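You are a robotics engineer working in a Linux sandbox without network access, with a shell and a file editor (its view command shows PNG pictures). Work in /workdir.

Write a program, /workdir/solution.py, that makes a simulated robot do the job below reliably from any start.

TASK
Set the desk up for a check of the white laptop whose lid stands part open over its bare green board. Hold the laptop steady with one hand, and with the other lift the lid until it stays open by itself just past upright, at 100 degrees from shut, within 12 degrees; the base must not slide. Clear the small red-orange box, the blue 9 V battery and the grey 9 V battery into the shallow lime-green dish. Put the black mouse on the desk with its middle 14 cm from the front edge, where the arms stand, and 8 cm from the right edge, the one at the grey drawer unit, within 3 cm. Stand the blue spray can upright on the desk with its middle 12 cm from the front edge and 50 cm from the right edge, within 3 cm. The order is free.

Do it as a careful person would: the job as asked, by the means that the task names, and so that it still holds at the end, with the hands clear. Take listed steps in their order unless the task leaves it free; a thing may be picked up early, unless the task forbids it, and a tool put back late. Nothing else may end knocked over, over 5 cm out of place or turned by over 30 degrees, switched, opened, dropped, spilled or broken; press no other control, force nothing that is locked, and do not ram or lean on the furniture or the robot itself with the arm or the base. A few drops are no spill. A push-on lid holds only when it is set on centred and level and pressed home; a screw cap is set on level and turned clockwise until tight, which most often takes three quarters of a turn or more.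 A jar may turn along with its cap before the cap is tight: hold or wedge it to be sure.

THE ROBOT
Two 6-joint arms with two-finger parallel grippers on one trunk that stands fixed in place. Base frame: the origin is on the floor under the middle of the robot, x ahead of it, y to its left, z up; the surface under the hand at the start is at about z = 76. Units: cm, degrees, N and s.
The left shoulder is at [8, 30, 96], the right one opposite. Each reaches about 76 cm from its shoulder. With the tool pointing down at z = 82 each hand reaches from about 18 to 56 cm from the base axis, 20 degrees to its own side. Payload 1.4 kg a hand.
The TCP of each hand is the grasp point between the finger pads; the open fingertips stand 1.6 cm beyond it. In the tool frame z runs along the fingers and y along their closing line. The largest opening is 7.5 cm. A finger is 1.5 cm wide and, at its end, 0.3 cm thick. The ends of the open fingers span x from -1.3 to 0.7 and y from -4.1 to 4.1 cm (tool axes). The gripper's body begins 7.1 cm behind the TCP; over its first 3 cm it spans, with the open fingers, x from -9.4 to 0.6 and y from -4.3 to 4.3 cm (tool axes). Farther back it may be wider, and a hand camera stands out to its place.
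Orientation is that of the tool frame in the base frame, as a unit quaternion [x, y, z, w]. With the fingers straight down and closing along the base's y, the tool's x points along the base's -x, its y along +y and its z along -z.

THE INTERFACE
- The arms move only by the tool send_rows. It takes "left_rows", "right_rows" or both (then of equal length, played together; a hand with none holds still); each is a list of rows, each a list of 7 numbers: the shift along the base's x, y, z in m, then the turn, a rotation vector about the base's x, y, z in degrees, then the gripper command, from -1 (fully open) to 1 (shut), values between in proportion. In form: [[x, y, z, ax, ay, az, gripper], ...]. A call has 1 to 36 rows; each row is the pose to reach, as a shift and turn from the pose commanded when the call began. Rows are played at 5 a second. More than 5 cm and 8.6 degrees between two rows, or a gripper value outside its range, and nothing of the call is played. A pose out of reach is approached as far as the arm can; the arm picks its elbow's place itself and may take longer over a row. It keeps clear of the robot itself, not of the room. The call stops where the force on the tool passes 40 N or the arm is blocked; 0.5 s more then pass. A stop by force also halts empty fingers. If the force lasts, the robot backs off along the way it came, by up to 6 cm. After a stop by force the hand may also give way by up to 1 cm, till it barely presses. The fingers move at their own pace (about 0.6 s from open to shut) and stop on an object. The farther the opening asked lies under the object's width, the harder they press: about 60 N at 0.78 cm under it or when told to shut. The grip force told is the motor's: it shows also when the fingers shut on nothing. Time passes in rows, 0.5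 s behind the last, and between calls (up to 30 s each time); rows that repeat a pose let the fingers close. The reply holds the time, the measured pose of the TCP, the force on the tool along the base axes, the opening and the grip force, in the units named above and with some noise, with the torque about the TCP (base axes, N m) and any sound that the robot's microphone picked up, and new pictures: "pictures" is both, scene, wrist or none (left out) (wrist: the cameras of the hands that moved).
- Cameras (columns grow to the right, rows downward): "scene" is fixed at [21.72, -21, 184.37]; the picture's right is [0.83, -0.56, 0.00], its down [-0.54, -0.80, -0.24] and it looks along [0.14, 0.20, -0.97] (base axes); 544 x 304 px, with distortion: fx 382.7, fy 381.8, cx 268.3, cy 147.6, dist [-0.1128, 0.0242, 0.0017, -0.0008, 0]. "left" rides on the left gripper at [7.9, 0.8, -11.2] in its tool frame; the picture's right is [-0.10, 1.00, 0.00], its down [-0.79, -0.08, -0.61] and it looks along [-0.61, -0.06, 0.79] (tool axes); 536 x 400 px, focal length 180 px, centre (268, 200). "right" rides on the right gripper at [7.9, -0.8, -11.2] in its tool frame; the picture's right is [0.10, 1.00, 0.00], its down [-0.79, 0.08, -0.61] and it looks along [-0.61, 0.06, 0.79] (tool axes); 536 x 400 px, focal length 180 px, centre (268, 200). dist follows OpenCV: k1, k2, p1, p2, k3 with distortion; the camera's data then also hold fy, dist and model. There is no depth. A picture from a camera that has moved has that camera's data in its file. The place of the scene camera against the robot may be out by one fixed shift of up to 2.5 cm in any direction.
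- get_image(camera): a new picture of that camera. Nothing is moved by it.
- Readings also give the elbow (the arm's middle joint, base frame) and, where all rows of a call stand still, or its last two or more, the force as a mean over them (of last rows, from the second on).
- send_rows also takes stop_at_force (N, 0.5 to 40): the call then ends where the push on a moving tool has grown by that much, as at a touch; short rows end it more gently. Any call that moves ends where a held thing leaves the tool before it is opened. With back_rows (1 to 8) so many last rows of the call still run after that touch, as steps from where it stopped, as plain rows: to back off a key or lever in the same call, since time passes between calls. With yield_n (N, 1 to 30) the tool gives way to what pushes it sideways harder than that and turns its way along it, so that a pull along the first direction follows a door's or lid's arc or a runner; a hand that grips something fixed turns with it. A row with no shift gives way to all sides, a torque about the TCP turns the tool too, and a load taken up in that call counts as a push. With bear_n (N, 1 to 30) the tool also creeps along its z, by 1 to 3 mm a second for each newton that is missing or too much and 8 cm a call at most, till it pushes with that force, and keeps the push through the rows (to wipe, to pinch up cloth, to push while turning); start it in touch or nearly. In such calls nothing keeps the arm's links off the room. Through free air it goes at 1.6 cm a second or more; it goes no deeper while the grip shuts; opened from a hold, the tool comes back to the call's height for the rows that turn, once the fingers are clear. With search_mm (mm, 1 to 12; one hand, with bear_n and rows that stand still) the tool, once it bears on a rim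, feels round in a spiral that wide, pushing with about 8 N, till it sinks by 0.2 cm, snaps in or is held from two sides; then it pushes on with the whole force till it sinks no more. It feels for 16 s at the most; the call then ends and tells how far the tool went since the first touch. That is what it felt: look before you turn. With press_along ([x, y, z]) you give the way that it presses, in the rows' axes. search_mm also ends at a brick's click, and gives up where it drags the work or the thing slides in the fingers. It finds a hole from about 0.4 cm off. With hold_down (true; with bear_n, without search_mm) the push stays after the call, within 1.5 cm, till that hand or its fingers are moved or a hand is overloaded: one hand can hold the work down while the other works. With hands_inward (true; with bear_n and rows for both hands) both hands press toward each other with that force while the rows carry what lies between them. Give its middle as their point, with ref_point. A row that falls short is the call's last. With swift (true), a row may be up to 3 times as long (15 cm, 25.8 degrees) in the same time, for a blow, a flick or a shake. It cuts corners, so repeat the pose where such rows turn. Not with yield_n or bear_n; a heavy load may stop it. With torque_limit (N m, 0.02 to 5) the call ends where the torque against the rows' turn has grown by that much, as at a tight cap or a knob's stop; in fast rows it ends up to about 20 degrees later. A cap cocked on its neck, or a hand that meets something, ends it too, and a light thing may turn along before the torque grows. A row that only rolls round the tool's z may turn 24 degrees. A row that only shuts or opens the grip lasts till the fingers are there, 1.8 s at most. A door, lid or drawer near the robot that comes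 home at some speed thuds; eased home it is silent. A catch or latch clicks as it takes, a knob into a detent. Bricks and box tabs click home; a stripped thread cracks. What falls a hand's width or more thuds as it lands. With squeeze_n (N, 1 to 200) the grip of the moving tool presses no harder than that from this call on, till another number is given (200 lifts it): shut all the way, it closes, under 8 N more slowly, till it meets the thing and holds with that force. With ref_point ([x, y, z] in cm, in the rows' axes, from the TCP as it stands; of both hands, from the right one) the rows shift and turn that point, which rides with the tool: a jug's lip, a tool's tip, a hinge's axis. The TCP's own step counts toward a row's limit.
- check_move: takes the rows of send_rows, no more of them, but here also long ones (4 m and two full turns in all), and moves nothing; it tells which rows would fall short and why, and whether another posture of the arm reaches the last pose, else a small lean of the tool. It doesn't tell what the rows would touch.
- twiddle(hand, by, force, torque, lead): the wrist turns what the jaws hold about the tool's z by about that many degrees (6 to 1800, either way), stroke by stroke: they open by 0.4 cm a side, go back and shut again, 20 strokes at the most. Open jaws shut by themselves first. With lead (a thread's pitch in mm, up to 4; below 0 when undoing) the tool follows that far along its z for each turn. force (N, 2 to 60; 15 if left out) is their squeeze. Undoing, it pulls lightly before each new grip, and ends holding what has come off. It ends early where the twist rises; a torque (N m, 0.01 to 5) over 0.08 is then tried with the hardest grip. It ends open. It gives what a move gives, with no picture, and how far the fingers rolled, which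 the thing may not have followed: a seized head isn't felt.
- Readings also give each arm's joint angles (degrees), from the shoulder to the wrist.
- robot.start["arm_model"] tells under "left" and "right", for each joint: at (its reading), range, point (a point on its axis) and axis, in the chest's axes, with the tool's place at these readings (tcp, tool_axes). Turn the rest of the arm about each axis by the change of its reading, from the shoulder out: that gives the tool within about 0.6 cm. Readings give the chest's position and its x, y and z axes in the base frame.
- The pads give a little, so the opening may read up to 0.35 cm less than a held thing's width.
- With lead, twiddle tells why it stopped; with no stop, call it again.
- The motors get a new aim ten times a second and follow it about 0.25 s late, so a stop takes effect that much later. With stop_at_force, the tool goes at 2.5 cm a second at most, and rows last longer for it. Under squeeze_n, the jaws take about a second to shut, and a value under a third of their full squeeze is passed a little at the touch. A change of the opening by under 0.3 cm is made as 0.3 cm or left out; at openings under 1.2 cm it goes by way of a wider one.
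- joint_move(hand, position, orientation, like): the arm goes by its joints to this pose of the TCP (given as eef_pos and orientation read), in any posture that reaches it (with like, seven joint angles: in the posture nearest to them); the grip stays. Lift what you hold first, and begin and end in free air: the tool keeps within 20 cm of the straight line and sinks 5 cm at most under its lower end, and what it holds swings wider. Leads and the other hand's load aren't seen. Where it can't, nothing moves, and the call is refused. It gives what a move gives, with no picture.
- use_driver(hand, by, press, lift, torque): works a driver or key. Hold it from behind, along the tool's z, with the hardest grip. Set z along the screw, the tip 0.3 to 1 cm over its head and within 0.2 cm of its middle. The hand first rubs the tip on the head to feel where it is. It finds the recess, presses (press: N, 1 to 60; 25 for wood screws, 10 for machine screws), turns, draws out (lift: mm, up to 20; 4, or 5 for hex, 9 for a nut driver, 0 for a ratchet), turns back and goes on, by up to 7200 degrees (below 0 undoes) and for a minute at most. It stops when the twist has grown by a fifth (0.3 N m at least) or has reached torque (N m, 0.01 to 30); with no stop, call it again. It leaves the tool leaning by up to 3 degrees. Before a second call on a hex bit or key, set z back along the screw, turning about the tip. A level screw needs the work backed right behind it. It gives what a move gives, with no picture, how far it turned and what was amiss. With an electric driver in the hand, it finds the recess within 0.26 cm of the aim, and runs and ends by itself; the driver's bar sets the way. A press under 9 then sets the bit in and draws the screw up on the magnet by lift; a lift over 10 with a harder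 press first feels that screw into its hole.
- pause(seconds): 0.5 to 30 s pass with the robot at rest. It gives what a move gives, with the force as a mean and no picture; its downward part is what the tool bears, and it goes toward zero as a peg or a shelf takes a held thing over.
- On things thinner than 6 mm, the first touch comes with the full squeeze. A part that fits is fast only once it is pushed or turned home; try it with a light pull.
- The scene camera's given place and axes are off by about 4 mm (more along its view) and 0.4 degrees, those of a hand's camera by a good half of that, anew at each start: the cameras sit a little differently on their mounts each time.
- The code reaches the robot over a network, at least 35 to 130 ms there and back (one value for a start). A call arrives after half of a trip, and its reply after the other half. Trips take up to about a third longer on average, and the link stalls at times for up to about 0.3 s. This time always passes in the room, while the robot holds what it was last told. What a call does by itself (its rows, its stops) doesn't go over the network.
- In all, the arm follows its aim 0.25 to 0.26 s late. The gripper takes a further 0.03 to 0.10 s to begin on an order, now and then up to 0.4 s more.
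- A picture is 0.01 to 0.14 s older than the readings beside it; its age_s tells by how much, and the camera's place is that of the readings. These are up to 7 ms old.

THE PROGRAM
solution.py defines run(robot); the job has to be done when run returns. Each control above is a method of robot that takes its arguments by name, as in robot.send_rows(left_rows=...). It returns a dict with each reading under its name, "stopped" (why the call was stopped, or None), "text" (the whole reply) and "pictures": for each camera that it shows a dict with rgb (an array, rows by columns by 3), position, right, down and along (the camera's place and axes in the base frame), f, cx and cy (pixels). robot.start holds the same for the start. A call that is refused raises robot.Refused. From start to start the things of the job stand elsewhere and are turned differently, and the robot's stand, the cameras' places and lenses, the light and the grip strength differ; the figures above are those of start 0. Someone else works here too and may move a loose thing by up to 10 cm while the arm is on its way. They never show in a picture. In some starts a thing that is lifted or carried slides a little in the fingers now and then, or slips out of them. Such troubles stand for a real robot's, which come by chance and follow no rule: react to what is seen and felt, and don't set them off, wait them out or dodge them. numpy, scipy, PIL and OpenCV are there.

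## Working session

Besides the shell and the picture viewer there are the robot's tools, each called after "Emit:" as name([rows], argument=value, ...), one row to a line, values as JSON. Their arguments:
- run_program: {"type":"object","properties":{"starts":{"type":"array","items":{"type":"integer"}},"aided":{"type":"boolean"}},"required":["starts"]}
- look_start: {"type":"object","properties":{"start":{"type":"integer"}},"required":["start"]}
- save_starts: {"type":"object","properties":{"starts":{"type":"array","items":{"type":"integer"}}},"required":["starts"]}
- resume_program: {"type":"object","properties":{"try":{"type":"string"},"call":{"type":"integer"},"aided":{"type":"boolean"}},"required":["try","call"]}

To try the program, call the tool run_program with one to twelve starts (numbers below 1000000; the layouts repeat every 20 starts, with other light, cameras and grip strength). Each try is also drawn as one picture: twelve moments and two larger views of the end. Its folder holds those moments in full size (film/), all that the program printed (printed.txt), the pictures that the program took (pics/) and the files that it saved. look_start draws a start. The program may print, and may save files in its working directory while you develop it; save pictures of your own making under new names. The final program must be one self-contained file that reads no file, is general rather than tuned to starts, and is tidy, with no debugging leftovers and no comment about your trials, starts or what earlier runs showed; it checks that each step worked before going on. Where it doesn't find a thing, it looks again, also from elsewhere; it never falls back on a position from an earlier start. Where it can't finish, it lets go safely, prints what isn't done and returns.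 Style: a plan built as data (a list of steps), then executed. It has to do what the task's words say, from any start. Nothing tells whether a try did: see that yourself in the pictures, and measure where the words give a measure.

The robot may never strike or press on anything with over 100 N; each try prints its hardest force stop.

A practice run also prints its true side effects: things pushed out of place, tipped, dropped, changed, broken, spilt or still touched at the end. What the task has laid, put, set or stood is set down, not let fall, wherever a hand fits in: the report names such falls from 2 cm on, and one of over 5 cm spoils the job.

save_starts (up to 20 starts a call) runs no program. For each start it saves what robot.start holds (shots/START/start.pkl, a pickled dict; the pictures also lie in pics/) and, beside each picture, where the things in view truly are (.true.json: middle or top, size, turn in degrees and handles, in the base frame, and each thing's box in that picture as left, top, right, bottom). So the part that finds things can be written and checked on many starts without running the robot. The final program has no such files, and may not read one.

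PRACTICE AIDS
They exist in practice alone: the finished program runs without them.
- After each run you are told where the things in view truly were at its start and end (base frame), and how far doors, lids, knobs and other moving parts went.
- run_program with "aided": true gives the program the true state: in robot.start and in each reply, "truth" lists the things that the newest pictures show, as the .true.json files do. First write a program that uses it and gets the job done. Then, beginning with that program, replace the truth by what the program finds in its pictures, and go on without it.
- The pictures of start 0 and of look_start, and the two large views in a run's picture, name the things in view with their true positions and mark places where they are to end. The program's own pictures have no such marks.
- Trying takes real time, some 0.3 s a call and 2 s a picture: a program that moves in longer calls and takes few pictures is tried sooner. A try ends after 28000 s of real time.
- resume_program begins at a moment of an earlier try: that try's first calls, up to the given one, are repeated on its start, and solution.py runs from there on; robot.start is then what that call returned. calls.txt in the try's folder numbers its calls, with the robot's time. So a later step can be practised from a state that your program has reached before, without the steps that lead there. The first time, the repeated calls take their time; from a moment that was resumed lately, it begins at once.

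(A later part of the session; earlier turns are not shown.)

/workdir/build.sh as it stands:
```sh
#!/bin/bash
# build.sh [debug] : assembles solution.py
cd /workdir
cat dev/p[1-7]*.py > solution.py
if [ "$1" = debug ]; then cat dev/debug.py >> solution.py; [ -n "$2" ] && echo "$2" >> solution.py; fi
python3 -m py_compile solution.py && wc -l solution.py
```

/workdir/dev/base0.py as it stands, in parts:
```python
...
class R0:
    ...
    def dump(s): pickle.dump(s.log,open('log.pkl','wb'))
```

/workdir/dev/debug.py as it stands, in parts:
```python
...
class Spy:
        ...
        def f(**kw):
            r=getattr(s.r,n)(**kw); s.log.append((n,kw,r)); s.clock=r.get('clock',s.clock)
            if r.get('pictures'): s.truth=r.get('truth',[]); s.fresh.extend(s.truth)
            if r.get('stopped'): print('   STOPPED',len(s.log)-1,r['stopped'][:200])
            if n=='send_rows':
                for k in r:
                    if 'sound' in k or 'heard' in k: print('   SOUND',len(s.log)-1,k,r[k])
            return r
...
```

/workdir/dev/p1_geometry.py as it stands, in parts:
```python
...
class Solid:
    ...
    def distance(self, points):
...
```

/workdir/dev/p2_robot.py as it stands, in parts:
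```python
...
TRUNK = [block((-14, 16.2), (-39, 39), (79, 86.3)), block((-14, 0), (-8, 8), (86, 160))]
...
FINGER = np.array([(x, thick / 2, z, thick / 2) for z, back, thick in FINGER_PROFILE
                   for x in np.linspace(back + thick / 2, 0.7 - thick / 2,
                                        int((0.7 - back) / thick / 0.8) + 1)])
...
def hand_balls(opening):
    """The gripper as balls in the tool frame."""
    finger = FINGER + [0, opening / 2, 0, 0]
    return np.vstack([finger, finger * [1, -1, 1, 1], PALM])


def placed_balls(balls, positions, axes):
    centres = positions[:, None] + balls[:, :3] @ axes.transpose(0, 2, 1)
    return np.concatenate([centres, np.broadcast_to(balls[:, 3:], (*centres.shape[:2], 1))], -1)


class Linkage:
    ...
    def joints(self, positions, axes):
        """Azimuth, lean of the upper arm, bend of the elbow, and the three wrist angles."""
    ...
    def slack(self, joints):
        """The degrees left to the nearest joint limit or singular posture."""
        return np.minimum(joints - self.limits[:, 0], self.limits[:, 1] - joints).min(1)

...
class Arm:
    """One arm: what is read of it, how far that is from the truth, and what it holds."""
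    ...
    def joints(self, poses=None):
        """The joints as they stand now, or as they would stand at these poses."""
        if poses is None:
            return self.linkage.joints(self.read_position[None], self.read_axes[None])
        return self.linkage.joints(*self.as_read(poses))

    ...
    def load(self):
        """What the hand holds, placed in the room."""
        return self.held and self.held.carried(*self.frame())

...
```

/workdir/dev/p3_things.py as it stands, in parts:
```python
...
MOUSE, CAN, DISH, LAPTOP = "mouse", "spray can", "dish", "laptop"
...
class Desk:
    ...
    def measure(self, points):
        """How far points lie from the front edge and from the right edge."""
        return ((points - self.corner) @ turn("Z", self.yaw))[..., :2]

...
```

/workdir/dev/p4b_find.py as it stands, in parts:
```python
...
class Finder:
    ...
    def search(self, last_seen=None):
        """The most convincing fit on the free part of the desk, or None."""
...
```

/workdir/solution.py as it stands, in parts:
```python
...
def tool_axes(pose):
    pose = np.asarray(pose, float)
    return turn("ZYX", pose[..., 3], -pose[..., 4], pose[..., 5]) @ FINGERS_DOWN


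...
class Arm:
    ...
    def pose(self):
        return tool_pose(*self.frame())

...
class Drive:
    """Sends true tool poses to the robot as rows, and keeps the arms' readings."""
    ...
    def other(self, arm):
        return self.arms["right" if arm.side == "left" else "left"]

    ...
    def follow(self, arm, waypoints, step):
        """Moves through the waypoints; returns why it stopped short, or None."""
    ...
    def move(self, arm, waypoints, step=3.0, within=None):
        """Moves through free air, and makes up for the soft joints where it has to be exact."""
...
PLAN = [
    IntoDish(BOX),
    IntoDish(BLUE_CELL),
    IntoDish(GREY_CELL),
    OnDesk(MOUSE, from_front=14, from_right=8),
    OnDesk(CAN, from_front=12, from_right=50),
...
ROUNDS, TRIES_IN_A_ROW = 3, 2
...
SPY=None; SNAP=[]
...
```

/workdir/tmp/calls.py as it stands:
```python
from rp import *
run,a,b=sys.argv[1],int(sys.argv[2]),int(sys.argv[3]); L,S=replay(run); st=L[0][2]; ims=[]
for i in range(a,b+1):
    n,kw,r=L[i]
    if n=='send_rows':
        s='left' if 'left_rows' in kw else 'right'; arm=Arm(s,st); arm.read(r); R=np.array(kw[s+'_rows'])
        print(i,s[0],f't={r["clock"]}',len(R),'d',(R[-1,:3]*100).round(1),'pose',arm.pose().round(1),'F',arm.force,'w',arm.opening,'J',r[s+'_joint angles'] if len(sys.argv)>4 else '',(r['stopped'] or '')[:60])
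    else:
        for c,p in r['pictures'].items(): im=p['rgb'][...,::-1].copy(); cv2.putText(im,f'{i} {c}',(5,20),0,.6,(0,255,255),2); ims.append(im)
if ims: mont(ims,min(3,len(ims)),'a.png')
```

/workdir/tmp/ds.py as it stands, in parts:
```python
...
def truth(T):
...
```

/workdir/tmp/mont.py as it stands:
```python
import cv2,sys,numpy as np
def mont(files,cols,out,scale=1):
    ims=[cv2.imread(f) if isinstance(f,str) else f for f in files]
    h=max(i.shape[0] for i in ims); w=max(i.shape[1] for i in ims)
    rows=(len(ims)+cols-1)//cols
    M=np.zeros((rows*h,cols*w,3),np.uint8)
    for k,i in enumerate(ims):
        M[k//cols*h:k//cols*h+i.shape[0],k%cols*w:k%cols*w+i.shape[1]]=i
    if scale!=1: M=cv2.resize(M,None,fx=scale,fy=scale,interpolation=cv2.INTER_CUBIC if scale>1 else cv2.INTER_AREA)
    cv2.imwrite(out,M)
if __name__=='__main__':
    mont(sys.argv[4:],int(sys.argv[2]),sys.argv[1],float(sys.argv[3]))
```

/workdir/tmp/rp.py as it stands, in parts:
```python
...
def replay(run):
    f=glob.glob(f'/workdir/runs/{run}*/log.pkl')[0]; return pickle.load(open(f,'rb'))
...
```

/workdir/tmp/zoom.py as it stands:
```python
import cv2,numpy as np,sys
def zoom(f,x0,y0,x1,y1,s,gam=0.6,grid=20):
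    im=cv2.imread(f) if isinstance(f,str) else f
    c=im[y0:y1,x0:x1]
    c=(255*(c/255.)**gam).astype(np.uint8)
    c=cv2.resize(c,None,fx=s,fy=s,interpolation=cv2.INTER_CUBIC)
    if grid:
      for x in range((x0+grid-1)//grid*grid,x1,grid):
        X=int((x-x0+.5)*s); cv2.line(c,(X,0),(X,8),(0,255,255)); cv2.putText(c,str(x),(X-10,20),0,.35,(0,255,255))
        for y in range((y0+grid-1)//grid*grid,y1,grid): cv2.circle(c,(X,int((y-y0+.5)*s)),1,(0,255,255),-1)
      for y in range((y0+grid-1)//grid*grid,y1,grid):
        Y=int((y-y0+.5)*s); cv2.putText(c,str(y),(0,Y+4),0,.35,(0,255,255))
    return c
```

```bash
cd /workdir/tmp; python3 - <<'E'
from ds import *
from collections import defaultdict
D=defaultdict(list)
for s in range(20):
    st,T=load(s); th,desk=truth(T)
    for x in T:
        c=x.get('centre',x.get('top'))
        D[x['name']].append((desk.measure(np.array(c)),c[2],x.get('size'),x.get('yaw'),'top' in x))
for n,v in D.items():
    P=np.array([a[0] for a in v])
    if P[:,0].min()<60: print(f'{n:28s}',len(v),P.mean(0).round(1),np.ptp(P,axis=0).round(1),v[0][1:],)
print()
for s in range(20):
    st,T=load(s); th,desk=truth(T)
    print(s,desk.corner[:2].round(1),*[f'{n[:4]} {desk.measure(t.middle)[0]:.0f},{desk.measure(t.middle)[1]:.0f}/{t.yaw:.0f}' for n,t in sorted(th.items()) if n!=LAPTOP],sep=' | ')
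E
python3 calls.py 009_start3 71 77 J
```

```text
opened laptop                20 [36.2 19.7] [0. 0.] (76.9, [27.9, 18.6, 1.8], -100.0, False)
laptop lid                   20 [40.6 18.9] [0. 0.] (85.7, None, None, False)
wireless mouse               20 [ 6.  14.6] [14.  16.3] (77.5, [4.6, 7.0, 3.0], -104.0, False)
bare desk edge               19 [12. 70.] [0. 0.] (76.0, [132.0, 24.0], -90.0, True)
small orange box             20 [16.8 47.6] [15.9 24.4] (77.2, [2.4, 3.0, 2.4], 172.0, False)
green parts dish             20 [ 9.7 31.5] [10.2  9.7] (76.9, [15.0, 11.0, 1.8], 72.0, False)
9 V battery                  40 [20.1 31. ] [29.2 48.4] (78.4, [2.6, 1.8, 4.8], -92.0, False)
contact cleaner can          20 [27.7 54.5] [2.8 7.2] (81.3, [4.6, 4.6, 10.6], 63.0, False)
spray button                 20 [27.4 54.5] [4.1 9.1] (87.7, None, None, False)
touchpad bracket             20 [39.3 74.2] [0. 0.] (76.2, [12.2, 5.7, 0.2], -94.0, False)
old toothbrush               20 [40.5 54.7] [0. 0.] (77.3, [16.4, 1.6, 1.5], 37.0, False)
keyboard ribbon              20 [46.3 60.5] [0. 0.] (77.2, None, None, False)
laptop fan                   20 [34.4 29.2] [0. 0.] (77.2, None, None, False)
woven work mat               19 [51.8 59. ] [0. 0.] (76.1, [45.0, 31.1, 0.1], -92.0, False)
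laptop top case              19 [52.8 61.9] [0. 0.] (76.8, [28.7, 18.7, 1.4], -93.0, False)
top grey unit drawer         1 [ 48.9 -30. ] [0. 0.] (85.4, None, None, False)
dead cell bin                1 [ 55.5 -20. ] [0. 0.] (100.2, [15.0, 23.5, 12.5], -90.0, False)
red precision screwdriver    1 [48.6 46.9] [0. 0.] (76.9, [1.5, 1.5, 15.6], 86.0, False)

0 | [ 20.5 -34. ] | blue 26,43/-92 | dish 7,30/72 | grey 22,18/-77 | mous 3,13/-104 | red- 17,45/172 | spra 27,55/-117
1 | [ 25.5 -29. ] | blue 34,46/99 | dish 9,30/-104 | grey 22,25/-114 | mous 4,10/-171 | red- 11,43/-135 | spra 27,57/150
2 | [ 25.5 -29. ] | blue 18,52/178 | dish 10,33/-79 | grey 12,15/98 | mous 5,13/-48 | red- 14,58/-51 | spra 28,52/75
3 | [ 15.5 -34. ] | blue 18,38/165 | dish 7,37/-168 | grey 14,27/13 | mous 4,22/-73 | red- 20,48/-50 | spra 26,56/-58
4 | [ 20.5 -34. ] | blue 27,43/44 | dish 13,28/8 | grey 19,15/97 | mous 3,13/-127 | red- 10,43/-32 | spra 27,56/172
5 | [ 15.5 -34. ] | blue 20,55/-161 | dish 6,30/-68 | grey 17,16/149 | mous 10,16/167 | red- 18,34/42 | spra 28,51/76
6 | [ 25.5 -29. ] | blue 28,40/9 | dish 8,35/-119 | grey 16,19/-101 | mous 2,19/-7 | red- 21,55/-177 | spra 27,57/-6
7 | [ 15.5 -34. ] | blue 19,40/111 | dish 12,28/-164 | grey 21,12/-5 | mous 7,13/-169 | red- 20,53/-12 | spra 29,50/25
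8 | [ 25.5 -29. ] | blue 20,45/5 | dish 5,33/174 | grey 10,23/110 | mous 4,12/-47 | red- 17,38/-128 | spra 29,56/86
9 | [ 20.5 -34. ] | blue 25,38/-22 | dish 7,28/7 | grey 17,14/-69 | mous 8,17/-90 | red- 22,48/102 | spra 29,58/74
10 | [ 20.5 -34. ] | blue 22,50/65 | dish 9,31/51 | grey 20,16/27 | mous 6,11/148 | red- 10,44/-124 | spra 28,55/-161
11 | [ 20.5 -29. ] | blue 15,41/-83 | dish 14,29/76 | grey 15,18/43 | mous 3,10/-145 | red- 24,46/-162 | spra 28,55/169
12 | [ 20.5 -29. ] | blue 32,45/153 | dish 15,29/5 | grey 8,8/-89 | mous 16,15/94 | red- 19,42/-107 | spra 27,54/144
13 | [ 20.5 -34. ] | blue 25,49/-55 | dish 13,36/125 | grey 18,22/56 | mous 3,16/168 | red- 10,50/-104 | spra 27,56/18
14 | [ 15.5 -29. ] | blue 24,56/106 | dish 10,34/-22 | grey 14,16/98 | mous 6,19/-68 | red- 18,51/-37 | spra 28,51/-159
15 | [ 20.5 -34. ] | blue 30,39/39 | dish 11,35/178 | grey 21,18/-32 | mous 3,24/9 | red- 22,46/53 | spra 29,52/-117
16 | [ 20.5 -34. ] | blue 24,44/158 | dish 13,30/142 | grey 22,9/83 | mous 4,8/57 | red- 16,55/45 | spra 27,56/-158
17 | [ 20.5 -29. ] | blue 31,42/-59 | dish 5,30/84 | grey 22,18/-86 | mous 16,15/-39 | red- 16,50/-37 | spra 28,53/174
18 | [ 20.5 -34. ] | blue 23,49/-42 | dish 13,30/-9 | grey 5,11/-60 | mous 9,18/133 | red- 8,45/34 | spra 26,56/-35
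19 | [ 20.5 -29. ] | blue 25,43/91 | dish 6,34/171 | grey 7,22/-172 | mous 3,8/-135 | red- 23,58/160 | spra 28,55/169
71 r t=127.5 17 d [-12.3  23.   -8.4] pose [ 18.8 -12.1  91.5  17.7  -5.9   1.1] F [-1.9 -2.8 -0.7] w 7.49 J [46.1, 3.1, 0.0, 117.6, 63.9, 86.3, 28.3] 
73 r t=129.7 7 d [ -0.9   1.9 -10.7] pose [ 18.4 -10.1  84.7  14.3  -6.7   2.2] F [ 0.1 -0.6  2.1] w 7.49 J [48.2, 11.9, 0.0, 124.9, 47.5, 84.4, 33.7] 
74 r t=130.5 3 d [-0.3 -0.1 -3.5] pose [ 18.4 -10.1  84.7  14.3  -6.7   2.2] F [-1.   0.3  1.2] w 7.49 J [48.2, 11.9, 0.0, 124.9, 47.5, 84.4, 33.8] 
75 r t=131.4 3 d [-0.4 -0.1 -3.5] pose [ 18.4 -10.1  84.7  14.3  -6.7   2.2] F [-0.1  0.1  2.2] w 7.49 J [48.2, 11.9, 0.0, 124.9, 47.5, 84.4, 33.8] 
76 r t=132.2 3 d [-0.3 -0.1 -3.5] pose [ 18.4 -10.1  84.7  14.3  -6.7   2.2] F [ 0.1 -0.8  2. ] w 7.49 J [48.2, 11.9, 0.0, 124.9, 47.5, 84.4, 33.8] 
77 r t=134.0 6 d [0.2 0.2 7.1] pose [ 18.3 -10.1  91.1  14.3  -6.9   2. ] F [ 1.  0. -2.] w 7.49 J [48.3, 5.7, 0.0, 116.2, 62.8, 84.5, 33.8] 
```

```bash
cd /workdir/tmp; python3 - <<'E'
from rp import *
L,S=replay('009_start3')
for i in (73,74,84,85): print(i,L[i][2]['text'][:900],'\n')
print(L[73][2].keys())
E
grep -l check_move ../runs/*/solution.py; grep -h -m3 -i "check" ../runs/00[2-5]*/printed.txt | cut -c1-600
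```

```text
73 clock: 129.7
left_eef_pos: [32.69, 34.6, 100.62]
left_orientation: [0.495, 0.83, -0.092, 0.24]
left_wrist_force: [-1.7, -1.6, -2.0]
left_ft_torque: [0.06, 0.02, 0.02]
left_grip_width: 5.09
left_finger_force: 0.1
left_joint angles: [-18.2, -8.6, 0.0, 107.0, 70.6, 62.2, -77.1]
left_elbow: [4.11, 29.41, 122.1]
right_eef_pos: [18.42, -10.06, 84.71]
right_orientation: [-0.123, 0.99, 0.012, -0.06]
right_wrist_force: [0.1, -0.6, 2.1]
right_ft_torque: [-0.05, 0.01, -0.03]
right_grip_width: 7.49
right_finger_force: 0.1
right_joint angles: [48.2, 11.9, 0.0, 124.9, 47.5, 84.4, 33.7]
right_elbow: [11.01, -24.52, 121.8]
right hand out of reach, approached as far as the arm can: row 4 (row 4: the arm would meet the robot's body; short by 0.4 cm and 0.0 degrees)
right joints allow a turn about the tool's z of: [20.0, 0.0]
chest position: [-0.0, -0.0, 95.99]
chest axes: [[1.0, 0.0, 0.0], [0.0, 1.0, 0.0] 

74 clock: 130.5
left_eef_pos: [32.7, 34.6, 100.62]
left_orientation: [0.495, 0.83, -0.092, 0.24]
left_wrist_force: [-3.1, -0.4, -1.7]
left_ft_torque: [0.07, -0.03, 0.07]
left_grip_width: 5.09
left_finger_force: 0.0
left_joint angles: [-18.2, -8.6, 0.0, 107.0, 70.6, 62.2, -77.1]
left_elbow: [4.11, 29.41, 122.1]
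right_eef_pos: [18.42, -10.06, 84.71]
right_orientation: [-0.123, 0.99, 0.012, -0.06]
right_wrist_force: [-1.0, 0.3, 1.2]
right_ft_torque: [-0.02, 0.01, 0.04]
right_grip_width: 7.49
right_finger_force: 0.1
right_joint angles: [48.2, 11.9, 0.0, 124.9, 47.5, 84.4, 33.8]
right_elbow: [11.01, -24.52, 121.8]
right hand out of reach, approached as far as the arm can: row 1 (row 1: the arm would meet the robot's body; short by 1.7 cm and 1.0 degrees)
right joints allow a turn about the tool's z of: [20.0, 0.0]
chest position: [-0.0, -0.0, 95.99]
chest axes: [[1.0, 0.0, 0.0], [0.0, 1.0, 0.0], 

84 clock: 145.4
left_eef_pos: [32.73, 34.64, 100.7]
left_orientation: [0.495, 0.83, -0.092, 0.24]
left_wrist_force: [-1.6, -1.1, -1.1]
left_ft_torque: [0.06, -0.04, 0.01]
left_grip_width: 5.09
left_finger_force: 0.0
left_joint angles: [-18.2, -8.6, 0.0, 106.8, 70.6, 62.2, -77.1]
left_elbow: [4.18, 29.37, 122.09]
right_eef_pos: [18.57, -10.67, 87.5]
right_orientation: [-0.162, 0.985, 0.006, -0.059]
right_wrist_force: [-0.3, -1.0, 1.2]
right_ft_torque: [-0.02, 0.0, 0.05]
right_grip_width: 7.49
right_finger_force: 0.1
right_joint angles: [48.2, 8.7, 0.0, 121.4, 54.7, 85.2, 29.3]
right_elbow: [10.0, -25.49, 122.1]
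right hand out of reach, approached as far as the arm can: row 4 (row 4: the arm would meet the robot's body; short by 1.6 cm and 1.0 degrees)
right joints allow a turn about the tool's z of: [90.0, 0.0]
chest position: [-0.0, -0.0, 95.99]
chest axes: [[1.0, 0.0, 0.0], [0.0, 1.0, 0.0] 

85 clock: 146.2
left_eef_pos: [32.73, 34.64, 100.7]
left_orientation: [0.495, 0.83, -0.092, 0.24]
left_wrist_force: [-1.9, -1.5, -2.2]
left_ft_torque: [0.04, -0.02, 0.02]
left_grip_width: 5.09
left_finger_force: 0.2
left_joint angles: [-18.2, -8.6, 0.0, 106.8, 70.6, 62.2, -77.1]
left_elbow: [4.18, 29.37, 122.09]
right_eef_pos: [18.57, -10.68, 87.51]
right_orientation: [-0.161, 0.985, 0.006, -0.059]
right_wrist_force: [-0.4, 0.5, 1.8]
right_ft_torque: [-0.02, 0.0, 0.02]
right_grip_width: 7.49
right_finger_force: 0.1
right_joint angles: [48.1, 8.7, 0.0, 121.4, 54.7, 85.2, 29.3]
right_elbow: [10.0, -25.49, 122.1]
right hand out of reach, approached as far as the arm can: row 1 (row 1: the arm would meet the robot's body; short by 1.6 cm and 1.0 degrees)
right joints allow a turn about the tool's z of: [90.0, 0.0]
chest position: [-0.0, -0.0, 95.99]
chest axes: [[1.0, 0.0, 0.0], [0.0, 1.0, 0.0] 

dict_keys(['stopped', 'text', 'clock', 'left_eef_pos', 'left_orientation', 'left_wrist_force', 'left_ft_torque', 'left_grip_width', 'left_finger_force', 'left_joint angles', 'left_elbow', 'right_eef_pos', 'right_orientation', 'right_wrist_force', 'right_ft_torque', 'right_grip_width', 'right_finger_force', 'right_joint angles', 'right_elbow', 'right hand out of reach, approached as far as the arm can', "right joints allow a turn about the tool's z of", 'chest position', 'chest axes', 'truth', 'pictures'])
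../runs/002_start0/solution.py
```

```bash
cd /workdir; grep -n -B3 -A6 check_move runs/002_start0/solution.py | head -50; head -c 1500 runs/002_start0/printed.txt
```

```text
29-    A=R0(robot); A.rec('start',robot.start)
30-    print([x for x in dir(robot) if not x.startswith('_')])
31-    r=A.go('left',[35,25,97],tool(-10),tag='a'); print(r['text']); print(list(r.keys()))
32:    r=robot.check_move(left_rows=[[0.3,0,0,0,0,0,-1]]); print(r)
33-    A.go('left',[35,25,97],tool(-10),tag='a2',pictures='wrist')
34-    A.go('left',[33,15,90],tool(-25),tag='b')
35-    A.go('left',[33,15,90],tool(-25),tag='b2')
36-    A.go('left',[33,15,90],tool(-25),tag='b3',pictures='wrist')
37-    A.go('left',[33,15,84],tool(-25),tag='c',pictures='wrist')
38-    A.go('left',[33,15,81],tool(-25),tag='d',pictures='wrist')
['Refused', 'start']
a left t 1.4 err [-0.24 -0.04 -0.56] [-0.05  0.7   0.24] F [0.7, 0.6, -2.7] w 7.5 0.3 q [9.8, 14.7, 0.0, 91.6, 74.4, 89.8, 0.1] 
clock: 1.4
left_eef_pos: [34.76, 24.96, 96.44]
left_orientation: [0.085, 0.996, -0.001, -0.006]
left_wrist_force: [0.7, 0.6, -2.7]
left_ft_torque: [-0.01, -0.04, -0.05]
left_grip_width: 7.5
left_finger_force: 0.3
left_joint angles: [9.8, 14.7, 0.0, 91.6, 74.4, 89.8, 0.1]
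left_elbow: [14.6, 28.5, 121.48]
right_eef_pos: [39.7, -29.99, 88.41]
right_orientation: [-0.005, 1.0, -0.004, 0.0]
right_wrist_force: [-0.1, 1.2, 0.3]
right_ft_torque: [0.01, 0.02, -0.02]
right_grip_width: 7.5
right_finger_force: 0.1
right_joint angles: [0.3, 26.8, 0.0, 93.3, 59.9, 90.5, -0.2]
right_elbow: [19.9, -29.91, 119.6]
left joints allow a turn about the tool's z of: [120.0, -120.0]
chest position: [0.01, 0.01, 96.02]
chest axes: [[1.0, 0.0, 0.0], [0.0, 1.0, 0.0], [0.0, 0.0, 1.0]]
['stopped', 'text', 'clock', 'left_eef_pos', 'left_orientation', 'left_wrist_force', 'left_ft_torque', 'left_grip_width', 'left_finger_force', 'left_joint angles', 'left_elbow', 'right_eef_pos', 'right_orientation', 'right_wrist_force', 'right_ft_torque', 'right_grip_width', 'right_finger_force', 'right_joint angles', 'right_elbow', "left joints allow a turn about the tool's z of", 'chest position', 'chest axes', 'truth', 'pictures']
{'stopped': None, 'text': 'left hand would fall short: row 1 (row 1: joint 4 at its end (1 is at the shoulder); short by 19.6 cm and 0.0 degrees;
```

```bash
cd /workdir; cat > dev/x_probe.py <<'E'

import pickle
def run(robot):
    d=Drive(robot); arm=d.arms['right']; out=[]
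    d.move(arm,[np.array([32,-15,92,20,0,0.])],within=.3)
    def probe(poses,opening):
        turns=Rotation.from_matrix(tool_axes(poses)@arm.read_axes.T).as_rotvec(degrees=True)
        rows=np.c_[(poses[:,:3]-arm.read_position)/100,turns,np.full(len(poses),1-2*opening/7.5)].tolist()
        try: t=robot.check_move(right_rows=rows)['text']
        except robot.Refused as e: t='REFUSED '+str(e)
        out.append((poses,opening,t))
    for y,yaw,pitch,z in product((-8,),range(-60,151,30),(-30,-15,0,15),(78,83,88)):
        xs=np.arange(28,10.4,-.5)
        probe(np.array([(x,y,z,yaw,pitch,0) for x in xs],float),7.5)
    for y,yaw,pitch,z in product((-18,),range(-30,151,45),(-20,0),(78,83)):
        xs=np.arange(28,10.4,-.5)
        probe(np.array([(x,y,z,yaw,pitch,0) for x in xs],float),7.5)
    pickle.dump((robot.start,out),open('probe.pkl','wb'))
    print(out[5][2][:700])
E
cat dev/p[1-6]*.py dev/x_probe.py > solution.py
```

```text
(no output)
```

Emit:
run_program(starts=[3])

```text
start 3: the program ran to its end; ended at 11 s after 117 calls; force stops 0; side effects: none; picture: runs/010_start3/film.png
truly, at the start (base frame, cm): opened laptop middle [51.7, -14.3, 76.9], turned -100.0 degrees; laptop lid middle [56.1, -15.1, 85.7], turned to 55.0 degrees (shut 0.0, open 130.0); wireless mouse middle [19.0, -11.7, 77.5], turned -73.0 degrees; bare desk edge top [27.5, 36.0, 76.0], turned -90.0 degrees; small orange box middle [35.2, 14.2, 77.2], turned -50.0 degrees; green parts dish middle [22.5, 3.3, 76.9], turned -168.0 degrees; 9 V battery middle [33.8, 4.5, 78.4], turned 165.0 degrees; 9 V battery middle [29.6, -6.6, 78.4], turned 13.0 degrees; contact cleaner can middle [41.9, 22.0, 81.3], turned 122.0 degrees; spray button middle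 [42.9, 21.2, 87.7], slid to -0.0 (shut 0.0, open 0.2); old toothbrush middle [56.0, 20.7, 77.3], turned 37.0 degrees; touchpad bracket middle [54.8, 40.2, 76.2], turned -94.0 degrees; keyboard ribbon middle [61.8, 26.5, 77.2], its own corners [[56.8, 27.8, 76.5], [56.8, 25.4, 76.9], [66.8, 25.1, 77.0], [67.0, 27.5, 77.0]], 100% lying open; woven work mat middle [67.3, 25.0, 76.1], turned -92.0 degrees; laptop top case middle [68.3, 27.9, 76.8], turned -93.0 degrees; laptop fan middle [49.9, -4.8, 77.2], turned to 0.0 degrees (shut 0.0, open 360.0)
truly, at the end (base frame, cm): opened laptop middle [51.7, -14.3, 76.9], turned -100.0 degrees; laptop lid middle [56.1, -15.1, 85.7], turned to 55.0 degrees (shut 0.0, open 130.0); wireless mouse middle [19.0, -11.7, 77.5], turned -73.0 degrees; bare desk edge top [27.5, 36.0, 76.0], turned -90.0 degrees; small orange box middle [35.2, 14.2, 77.2], turned -50.0 degrees; green parts dish middle [22.5, 3.3, 76.9], turned -168.0 degrees; 9 V battery middle [33.8, 4.5, 78.4], turned 165.0 degrees; 9 V battery middle [29.6, -6.6, 78.4], turned 13.0 degrees; contact cleaner can middle [41.9, 22.0, 81.3], turned 122.0 degrees; spray button middle [42.9, 21.2, 87.7], slid to -0.0 (shut 0.0, open 0.2); old toothbrush middle [56.0, 20.7, 77.3], turned 37.0 degrees; touchpad bracket middle [54.8, 40.2, 76.2], turned -94.0 degrees; keyboard ribbon middle [61.8, 26.5, 77.2], its own corners [[56.8, 27.8, 76.5], [56.8, 25.4, 76.9], [66.8, 25.1, 77.0], [67.0, 27.5, 77.0]], 100% lying open; laptop fan middle [49.9, -4.8, 77.2], turned to 0.0 degrees (shut 0.0, open 360.0); woven work mat middle [67.3, 25.0, 76.1], turned -92.0 degrees; laptop top case middle [68.3, 27.9, 76.8], turned -93.0 degrees
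truly, parts that move: laptop lid turns from 0 (shut) to 130 (open) degrees: 55 at the start, 55 to 55 on the way, 55 at the end; spray button slides from 0 (shut) to 2 (open) mm: -0 at the start, -0 to -0 on the way, -0 at the end; laptop fan turns from 0 (shut) to 360 (open) degrees: 0 at the start, 0 to 0 on the way, 0 at the end
right hand would fall short: row 36 (row 36: joint 6 at its end (1 is at the shoulder); short by 0.6 cm and 0.0 degrees; no clear posture reaches the last pose from here; it does with the tool turned by [13.0, 7.0, 0.0] degrees about the base axes)
```

```bash
cd /workdir/tmp; cat > t12.py <<'E'
from ds import *
import re
st,out=pickle.load(open('/workdir/runs/010_start3/probe.pkl','rb')); arm=Arm('right',st)
D=[]
for poses,op,t in out:
    m=re.search(r'\(row (\d+): ([^;]*);',t); f=re.search(r'fall short: rows? (\d+)',t)
    if not m: print(poses[0,1:5],t[:80]); continue
    k=int(f.group(1))-1; p=poses[k:k+1]; hb=placed_balls(hand_balls(op),p[:,:3],tool_axes(p))
    d=TRUNK[0].distance(hb[0,:,:3])-hb[0,:,3]; j=d.argmin(); nf=2*len(FINGER)
    print(poses[0,1:5],'x',poses[k,0],m.group(1),m.group(2)[:28],'| fing %.1f palm %.1f'%(d[:nf].min(),d[nf:].min()),hand_balls(op)[j].round(1),'slack',arm.linkage.slack(arm.joints(p)).round(0))
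E
python3 t12.py | cut -c1-150
```

```text
[ -8.  78. -60. -30.] x 20.0 17 the arm would meet the robot | fing -0.2 palm 1.9 [ 0.1 -4.4 -1.6  0.6] slack [28.]
[ -8.  83. -60. -30.] x 20.0 17 the arm would meet the robot | fing -0.4 palm 3.0 [ 0.5 -4.   1.4  0.2] slack [28.]
[ -8.  88. -60. -30.] every row is in reach
[ -8.  78. -60. -15.] x 20.5 16 the arm would meet the robot | fing -0.2 palm 1.6 [-0.4 -4.8 -5.   1.1] slack [20.]
[ -8.  83. -60. -15.] x 20.0 17 the arm would meet the robot | fing -0.5 palm 3.1 [-0.2 -4.7 -3.8  1. ] slack [19.]
[ -8.  88. -60. -15.] x 10.5 36 joint 6 at its end (1 is at  | fing -0.1 palm 5.5 [-0.9  4.   1.4  0.2] slack [-2.]
[ -8.  78. -60.   0.] x 21.5 14 the arm would meet the robot | fing 0.1 palm 1.2 [-0.4 -4.9 -6.1  1.2] slack [12.]
[ -8.  83. -60.   0.] x 20.5 16 the arm would meet the robot | fing -0.3 palm 3.3 [-0.2 -4.7 -3.8  1. ] slack [11.]
[ -8.  88. -60.   0.] x 14.5 28 joint 6 at its end (1 is at  | fing 0.1 palm 7.8 [-0.9 -4.   1.4  0.2] slack [-2.]
[ -8.  78. -60.  15.] x 22.5 12 the arm would meet the robot | fing 0.3 palm -1.1 [  7.9   0.  -11.6   2.4] slack [4.]
[ -8.  83. -60.  15.] x 21.0 15 the arm would meet the robot | fing -0.4 palm 3.0 [-0.2 -4.7 -3.8  1. ] slack [1.]
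[ -8.  88. -60.  15.] x 19.5 18 joint 6 at its end (1 is at  | fing 0.0 palm 7.7 [ 0.5 -4.   1.4  0.2] slack [-1.]
[ -8.  78. -30. -30.] x 18.0 21 the arm would meet the robot | fing -0.4 palm 2.7 [ 0.1 -4.4 -1.6  0.6] slack [43.]
[ -8.  83. -30. -30.] x 19.0 19 the arm would meet the robot | fing -0.4 palm 4.4 [ 0.5 -4.   1.4  0.2] slack [43.]
[ -8.  88. -30. -30.] every row is in reach
[ -8.  78. -30. -15.] x 18.5 20 the arm would meet the robot | fing -0.2 palm 1.7 [ 0.1 -4.4 -1.6  0.6] slack [41.]
[ -8.  83. -30. -15.] x 19.0 19 the arm would meet the robot | fing -0.1 palm 3.8 [ 0.5 -4.   1.4  0.2] slack [45.]
[ -8.  88. -30. -15.] every row is in reach
[ -8.  78. -30.   0.] x 19.5 18 the arm would meet the robot | fing 0.1 palm 0.9 [-0.4 -4.9 -6.1  1.2] slack [39.]
[ -8.  83. -30.   0.] x 19.0 19 the arm would meet the robot | fing -0.2 palm 3.2 [-0.1 -4.5 -2.6  0.8] slack [38.]
[ -8.  88. -30.   0.] every row is in reach
[ -8.  78. -30.  15.] x 25.5 6 the arm would meet the robot | fing 4.7 palm -1.5 [  7.9   0.  -11.6   2.4] slack [40.]
[ -8.  83. -30.  15.] x 19.5 18 the arm would meet the robot | fing -0.4 palm 2.8 [-0.2 -4.7 -3.8  1. ] slack [29.]
[ -8.  88. -30.  15.] every row is in reach
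[ -8.  78.   0. -30.] x 15.5 26 the arm would meet the robot | fing -0.6 palm 2.3 [ 0.1  4.4 -1.6  0.6] slack [42.]
[ -8.  83.   0. -30.] x 17.0 23 the arm would meet the robot | fing -0.5 palm 4.5 [0.5 4.  1.4 0.2] slack [30.]
[ -8.  88.   0. -30.] every row is in reach
[ -8.  78.   0. -15.] x 16.0 25 the arm would meet the robot | fing -0.5 palm 1.0 [ 0.1  4.4 -1.6  0.6] slack [48.]
[ -8.  83.   0. -15.] x 17.0 23 the arm would meet the robot | fing -0.2 palm 3.7 [0.5 4.  1.4 0.2] slack [40.]
[ -8.  88.   0. -15.] every row is in reach
[-8. 78.  0.  0.] x 16.5 24 the arm would meet the robot | fing -0.4 palm -0.4 [-0.4  4.8 -5.   1.1] slack [40.]
[-8. 83.  0.  0.] x 16.5 24 the arm would meet the robot | fing -0.4 palm 2.9 [ 0.1  4.4 -1.6  0.6] slack [44.]
[-8. 88.  0.  0.] every row is in reach
[-8. 78.  0. 15.] x 27.0 3 the arm would meet the robot | fing 8.5 palm -1.5 [  7.9   0.  -11.6   2.4] slack [46.]
[-8. 83.  0. 15.] x 17.0 23 the arm would meet the robot | fing -0.6 palm 2.7 [-0.1  4.5 -2.6  0.8] slack [36.]
[-8. 88.  0. 15.] every row is in reach
[ -8.  78.  30. -30.] x 18.0 21 the arm would meet the robot | fing -0.4 palm 2.7 [ 0.1  4.4 -1.6  0.6] slack [27.]
[ -8.  83.  30. -30.] x 19.0 19 the arm would meet the robot | fing -0.4 palm 4.4 [0.5 4.  1.4 0.2] slack [18.]
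[ -8.  88.  30. -30.] x 28.0 1 joint 4 at its end (1 is at  | fing 8.7 palm 14.7 [0.5 4.  1.4 0.2] slack [-3.]
[ -8.  78.  30. -15.] x 18.5 20 the arm would meet the robot | fing -0.2 palm 1.7 [ 0.1  4.4 -1.6  0.6] slack [43.]
[ -8.  83.  30. -15.] x 19.0 19 the arm would meet the robot | fing -0.1 palm 3.8 [0.5 4.  1.4 0.2] slack [32.]
[ -8.  88.  30. -15.] every row is in reach
[-8. 78. 30.  0.] x 19.5 18 the arm would meet the robot | fing 0.1 palm 0.9 [-0.4  4.9 -6.1  1.2] slack [46.]
[-8. 83. 30.  0.] x 19.0 19 the arm would meet the robot | fing -0.2 palm 3.2 [-0.1  4.5 -2.6  0.8] slack [45.]
[-8. 88. 30.  0.] every row is in reach
[-8. 78. 30. 15.] x 25.5 6 the arm would meet the robot | fing 4.7 palm -1.5 [  7.9   0.  -11.6   2.4] slack [42.]
[-8. 83. 30. 15.] x 19.5 18 the arm would meet the robot | fing -0.4 palm 2.8 [-0.2  4.7 -3.8  1. ] slack [39.]
[-8. 88. 30. 15.] every row is in reach
[ -8.  78.  60. -30.] x 20.0 17 the arm would meet the robot | fing -0.2 palm 1.9 [ 0.1  4.4 -1.6  0.6] slack [21.]
[ -8.  83.  60. -30.] x 20.0 17 the arm would meet the robot | fing -0.4 palm 3.0 [0.5 4.  1.4 0.2] slack [14.]
[ -8.  88.  60. -30.] x 28.0 1 joint 4 at its end (1 is at  | fing 7.6 palm 12.4 [0.5 4.  1.4 0.2] slack [-3.]
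[ -8.  78.  60. -15.] x 21.0 15 the arm would meet the robot | fing 0.3 palm 2.1 [-0.4  4.8 -5.   1.1] slack [38.]
[ -8.  83.  60. -15.] x 20.0 17 the arm would meet the robot | fing -0.5 palm 3.1 [-0.2  4.7 -3.8  1. ] slack [30.]
[ -8.  88.  60. -15.] every row is in reach
[-8. 78. 60.  0.] x 21.5 14 the arm would meet the robot | fing 0.1 palm 1.2 [-0.4  4.9 -6.1  1.2] slack [44.]
[-8. 83. 60.  0.] x 20.5 16 the arm would meet the robot | fing -0.3 palm 3.3 [-0.2  4.7 -3.8  1. ] slack [43.]
[-8. 88. 60.  0.] every row is in reach
[-8. 78. 60. 15.] x 22.0 13 the arm would meet the robot | fing -0.2 palm -1.4 [  7.9   0.  -11.6   2.4] slack [37.]
[-8. 83. 60. 15.] x 21.0 15 the arm would meet the robot | fing -0.4 palm 3.0 [-0.2  4.7 -3.8  1. ] slack [40.]
[-8. 88. 60. 15.] every row is in reach
[ -8.  78.  90. -30.] x 22.0 13 the arm would meet the robot | fing -0.2 palm 1.3 [-8.2  4.9 -6.1  1.2] slack [25.]
[ -8.  83.  90. -30.] x 22.0 13 the arm would meet the robot | fing -0.2 palm 1.3 [-8.2  4.9 -6.1  1.2] slack [17.]
[ -8.  88.  90. -30.] every row is in reach
[ -8.  78.  90. -15.] x 22.0 13 the arm would meet the robot | fing -0.2 palm 1.3 [-8.2  4.9 -6.1  1.2] slack [38.]
[ -8.  83.  90. -15.] x 22.0 13 the arm would meet the robot | fing -0.2 palm 1.9 [-6.9  4.8 -5.   1.1] slack [32.]
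[ -8.  88.  90. -15.] every row is in reach
[-8. 78. 90.  0.] x 22.0 13 the arm would meet the robot | fing -0.2 palm 1.3 [-8.2  4.9 -6.1  1.2] slack [41.]
[-8. 83. 90.  0.] x 21.0 15 the arm would meet the robot | fing -0.4 palm 3.2 [-3.2  4.5 -2.6  0.8] slack [40.]
[-8. 88. 90.  0.] every row is in reach
[-8. 78. 90. 15.] x 22.0 13 the arm would meet the robot | fing -0.2 palm 1.3 [-8.2  4.9 -6.1  1.2] slack [38.]
[-8. 83. 90. 15.] x 21.0 15 the arm would meet the robot | fing -0.5 palm 3.1 [-0.2  4.7 -3.8  1. ] slack [41.]
[-8. 88. 90. 15.] every row is in reach
[ -8.  78. 120. -30.] x 27.0 3 the arm would meet the robot | fing 0.3 palm 1.3 [-8.2  4.9 -6.1  1.2] slack [35.]
[ -8.  83. 120. -30.] x 27.0 3 the arm would meet the robot | fing 0.3 palm 1.3 [-8.2  4.9 -6.1  1.2] slack [30.]
[ -8.  88. 120. -30.] every row is in reach
[ -8.  78. 120. -15.] x 26.5 4 the arm would meet the robot | fing 0.1 palm 1.4 [-8.2  4.9 -6.1  1.2] slack [39.]
[ -8.  83. 120. -15.] x 26.5 4 the arm would meet the robot | fing 0.2 palm 2.0 [-8.2  4.9 -6.1  1.2] slack [38.]
[ -8.  88. 120. -15.] every row is in reach
[ -8.  78. 120.   0.] x 26.0 5 the arm would meet the robot | fing 0.3 palm 1.7 [-8.2  4.9 -6.1  1.2] slack [45.]
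[ -8.  83. 120.   0.] x 22.5 12 the arm would meet the robot | fing -0.5 palm 2.8 [-4.6  4.7 -3.8  1. ] slack [39.]
[ -8.  88. 120.   0.] every row is in reach
[ -8.  78. 120.  15.] x 25.0 7 the arm would meet the robot | fing 0.2 palm 2.0 [-8.2  4.9 -6.1  1.2] slack [45.]
[ -8.  83. 120.  15.] x 21.5 14 the arm would meet the robot | fing -0.6 palm 3.8 [-3.2  4.5 -2.6  0.8] slack [43.]
[ -8.  88. 120.  15.] every row is in reach
[ -8.  78. 150. -30.] x 28.0 1 the arm would meet the robot | fing -0.6 palm -1.7 [ -9.    0.  -10.5   2.2] slack [32.]
[ -8.  83. 150. -30.] x 28.0 1 the arm would meet the robot | fing -0.6 palm -0.8 [ -9.    0.  -10.5   2.2] slack [32.]
[ -8.  88. 150. -30.] x 13.5 30 the arm would meet the robot | fing -0.2 palm 2.8 [-0.9  4.   1.4  0.2] slack [4.]
[ -8.  78. 150. -15.] x 28.0 1 the arm would meet the robot | fing -0.1 palm -0.3 [ -9.    0.  -10.5   2.2] slack [29.]
[ -8.  83. 150. -15.] x 28.0 1 the arm would meet the robot | fing 0.0 palm 1.2 [-8.2  4.9 -6.1  1.2] slack [29.]
[ -8.  88. 150. -15.] every row is in reach
[ -8.  78. 150.   0.] x 27.0 3 the arm would meet the robot | fing 0.1 palm 0.9 [-8.2  4.9 -6.1  1.2] slack [23.]
[ -8.  83. 150.   0.] x 22.5 12 the arm would meet the robot | fing -0.5 palm 2.8 [-4.6  4.7 -3.8  1. ] slack [30.]
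[ -8.  88. 150.   0.] every row is in reach
[ -8.  78. 150.  15.] x 25.5 6 the arm would meet the robot | fing 0.2 palm 1.5 [-8.2  4.9 -6.1  1.2] slack [16.]
[ -8.  83. 150.  15.] x 21.0 15 the arm would meet the robot | fing -0.3 palm 3.8 [-3.2  4.5 -2.6  0.8] slack [23.]
[ -8.  88. 150.  15.] every row is in reach
[-18.  78. -30. -20.] x 18.0 21 the arm would meet the robot | fing -0.6 palm 1.7 [ 0.1 -4.4 -1.6  0.6] slack [31.]
[-18.  83. -30. -20.] x 19.0 19 the arm would meet the robot | fing -0.2 palm 4.0 [ 0.5 -4.   1.4  0.2] slack [36.]
[-18.  78. -30.   0.] x 19.5 18 the arm would meet the robot | fing 0.1 palm 0.9 [-0.4 -4.9 -6.1  1.2] slack [24.]
[-18.  83. -30.   0.] x 19.0 19 the arm would meet the robot | fing -0.2 palm 3.2 [-0.1 -4.5 -2.6  0.8] slack [28.]
[-18.  78.  15. -20.] x 17.0 23 the arm would meet the robot | fing -0.5 palm 1.8 [ 0.1  4.4 -1.6  0.6] slack [41.]
[-18.  83.  15. -20.] x 18.0 21 the arm would meet the robot | fing -0.3 palm 4.1 [0.5 4.  1.4 0.2] slack [35.]
[-18.  78.  15.   0.] x 18.0 21 the arm would meet the robot | fing -0.2 palm 0.3 [-0.4  4.9 -6.1  1.2] slack [26.]
[-18.  83.  15.   0.] x 17.5 22 the arm would meet the robot | fing -0.6 palm 3.0 [-0.1  4.5 -2.6  0.8] slack [31.]
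[-18.  78.  60. -20.] x 20.5 16 the arm would meet the robot | fing 0.0 palm 1.9 [-0.4  4.8 -5.   1.1] slack [44.]
[-18.  83.  60. -20.] x 20.0 17 the arm would meet the robot | fing -0.4 palm 3.1 [-0.2  4.7 -3.8  1. ] slack [33.]
[-18.  78.  60.   0.] x 21.5 14 the arm would meet the robot | fing 0.1 palm 1.2 [-0.4  4.9 -6.1  1.2] slack [33.]
[-18.  83.  60.   0.] x 20.5 16 the arm would meet the robot | fing -0.3 palm 3.3 [-0.2  4.7 -3.8  1. ] slack [36.]
[-18.  78. 105. -20.] x 24.5 8 the arm would meet the robot | fing -0.1 palm 1.3 [-8.2  4.9 -6.1  1.2] slack [43.]
[-18.  83. 105. -20.] x 24.5 8 the arm would meet the robot | fing -0.1 palm 1.5 [-8.2  4.9 -6.1  1.2] slack [41.]
[-18.  78. 105.   0.] x 24.0 9 the arm would meet the robot | fing -0.2 palm 1.3 [-8.2  4.9 -6.1  1.2] slack [32.]
[-18.  83. 105.   0.] x 22.0 13 the arm would meet the robot | fing -0.4 palm 2.9 [-4.6  4.7 -3.8  1. ] slack [34.]
[-18.  78. 150. -20.] x 28.0 1 the arm would meet the robot | fing -0.3 palm -0.8 [ -9.    0.  -10.5   2.2] slack [19.]
[-18.  83. 150. -20.] x 28.0 1 the arm would meet the robot | fing -0.3 palm 0.4 [-8.2  4.9 -6.1  1.2] slack [19.]
[-18.  78. 150.   0.] x 27.0 3 the arm would meet the robot | fing 0.1 palm 0.9 [-8.2  4.9 -6.1  1.2] slack [8.]
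[-18.  83. 150.   0.] x 22.5 12 the arm would meet the robot | fing -0.5 palm 2.8 [-4.6  4.7 -3.8  1. ] slack [16.]
```

```bash
cd /workdir; cat > dev/x_lid2.py <<'E'

_move=Drive.move
def _m(self,arm,way,step=3.0,within=None):
    if step==0.7:
        for k in range(1,len(way),1):
            self.follow(arm,[way[k]],step); r=SPY.log[-1][2]
            t=[x for x in r['truth'] if x['name']=='opened laptop']; l=[x for x in r['truth'] if x['name']=='laptop lid']
            h=self.other(arm)
            print('END arc',k,(arm.pose()-way[k]).round(1)[[0,1,2,4]],arm.force,'H',h.pose()[:3].round(1),h.force,t and (t[0]['centre'][:2],t[0]['yaw']),l and [v for k_,v in l[0].items() if k_ in('value','at','turned','angle','joint')])
            if k in(1,6,11): SPY.get_image(camera='left'); SPY.get_image(camera='right')
        print(l)
    else: _move(self,arm,way,step,within)
Drive.move=_m
PLAN[:]=PLAN[-1:]; ROUNDS=TRIES_IN_A_ROW=1
E
./build.sh debug; cat dev/x_lid2.py >> solution.py
```

```text
1652 solution.py
```

Emit:
run_program(starts=[1], aided=true)

```text
start 1: the program ran to its end; ended at 84 s after 46 calls; force stops 0; side effects: none; picture: runs/011_start1/film.png
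truly, at the start (base frame, cm): opened laptop middle [61.7, -9.3, 76.9], turned -100.0 degrees; laptop lid middle [66.1, -10.1, 85.7], turned to 55.0 degrees (shut 0.0, open 130.0); wireless mouse middle [29.7, -18.9, 77.5], turned -171.0 degrees; bare desk edge top [37.5, 41.0, 76.0], turned -90.0 degrees; small orange box middle [36.6, 13.8, 77.2], turned -135.0 degrees; green parts dish middle [34.8, 0.8, 76.9], turned -104.0 degrees; 9 V battery middle [59.3, 17.0, 78.4], turned 99.0 degrees; 9 V battery middle [47.0, -4.3, 78.4], turned -114.0 degrees; contact cleaner can middle [52.8, 27.8, 81.3], turned -30.0 degrees; spray button middle [51.6, 28.0, 87.7], slid to -0.0 (shut 0.0, open 0.2); old toothbrush middle [66.0, 25.7, 77.3], turned 37.0 degrees; touchpad bracket middle [64.8, 45.2, 76.2], turned -94.0 degrees; keyboard ribbon middle [71.8, 31.5, 77.2], its own corners [[66.8, 32.8, 76.5], [66.8, 30.4, 76.9], [76.8, 30.1, 77.0], [77.0, 32.5, 77.0]], 100% lying open; laptop fan middle [59.9, 0.2, 77.2], turned to 0.0 degrees (shut 0.0, open 360.0); woven work mat middle [77.3, 30.0, 76.1], turned -92.0 degrees; laptop top case middle [78.3, 32.9, 76.8], turned -93.0 degrees
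truly, at the end (base frame, cm): opened laptop middle [62.3, -9.1, 76.9], turned -98.0 degrees; laptop lid middle [73.6, -10.6, 86.9], turned to 101.9 degrees (shut 0.0, open 130.0); wireless mouse middle [29.7, -18.9, 77.5], turned -171.0 degrees; bare desk edge top [37.5, 41.0, 76.0], turned -90.0 degrees; small orange box middle [36.6, 13.8, 77.2], turned -135.0 degrees; green parts dish middle [34.8, 0.8, 76.9], turned -104.0 degrees; 9 V battery middle [59.3, 17.0, 78.4], turned 99.0 degrees; 9 V battery middle [47.0, -4.3, 78.4], turned -114.0 degrees; contact cleaner can middle [52.8, 27.8, 81.3], turned -30.0 degrees; spray button middle [51.6, 28.0, 87.7], slid to -0.0 (shut 0.0, open 0.2); touchpad bracket middle [64.8, 45.2, 76.2], turned -94.0 degrees; old toothbrush middle [66.0, 25.7, 77.3], turned 37.0 degrees
truly, parts that move: laptop lid turns from 0 (shut) to 130 (open) degrees: 55 at the start, 54.8 to 101.9 on the way, 101.9 at the end; spray button slides from 0 (shut) to 2 (open) mm: -0 at the start, -0 to -0 on the way, -0 at the end; laptop fan turns from 0 (shut) to 360 (open) degrees: 0 at the start, 0 to 0.3 on the way, 0.3 at the end; tape roll turns from 0 (shut) to 360 (open) degrees: -0 at the start, -0 to -0 on the way, -0 at the end
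END arc 1 [-0.3  0.1 -0.5 -0.7] [-1.8  0.3 -2.5] H [53.9 -3.7 78.5] [-2.9  2.1 13.3] ([61.7, -9.3], -100.0) []
END arc 2 [-0.6  0.2 -1.  -2. ] [-5.3 -0.1 -0.9] H [54.  -3.7 78.5] [-2.3  1.4 13.5] ([61.8, -9.2], -100.0) []
END arc 3 [-0.3  0.2 -1.1 -2.4] [-5.3  0.1  0.5] H [54.  -3.8 78.5] [-2.1  2.3 13.7] ([61.9, -9.2], -99.0) []
END arc 4 [-0.2  0.2 -1.1 -2. ] [-8.2  0.6 -0.2] H [54.2 -3.9 78.4] [-1.   1.1 12.2] ([62.3, -9.1], -98.0) []
END arc 5 [-0.1  0.2 -1.  -0.9] [-8.   0.7 -0.6] H [54.2 -3.9 78.4] [-2.   1.1 12.5] ([62.3, -9.1], -98.0) []
END arc 6 [-0.1  0.2 -0.8 -0.8] [-6.8  0.3 -0.9] H [54.2 -3.9 78.4] [-1.9  1.3 12.4] ([62.3, -9.1], -98.0) []
END arc 7 [ 0.2  0.2 -0.7 -0.6] [-7.   0.6 -0.9] H [54.2 -3.9 78.4] [-1.6  1.7 12.7] ([62.3, -9.1], -98.0) []
END arc 8 [ 0.6 -0.1  0.3  1. ] [-5.8 -0.1 -0.5] H [54.2 -3.9 78.4] [-0.9  1.2 13.7] ([62.3, -9.1], -98.0) []
END arc 9 [ 0.3 -0.1  0.3  0.8] [-8.9  0.5  0.4] H [54.2 -3.9 78.4] [-1.4  1.8 12.9] ([62.3, -9.1], -98.0) []
END arc 10 [ 0.3 -0.   0.3  0.9] [-3.7 -0.3  0.2] H [54.2 -3.9 78.4] [-1.9  1.7 12.2] ([62.3, -9.1], -98.0) []
END arc 11 [ 0.2 -0.   0.2  0.7] [-7.5 -0.6  1.5] H [54.2 -3.9 78.4] [ 0.   0.5 12.1] ([62.3, -9.1], -98.0) []
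END [ 46 t= 83.8] real 89s
```

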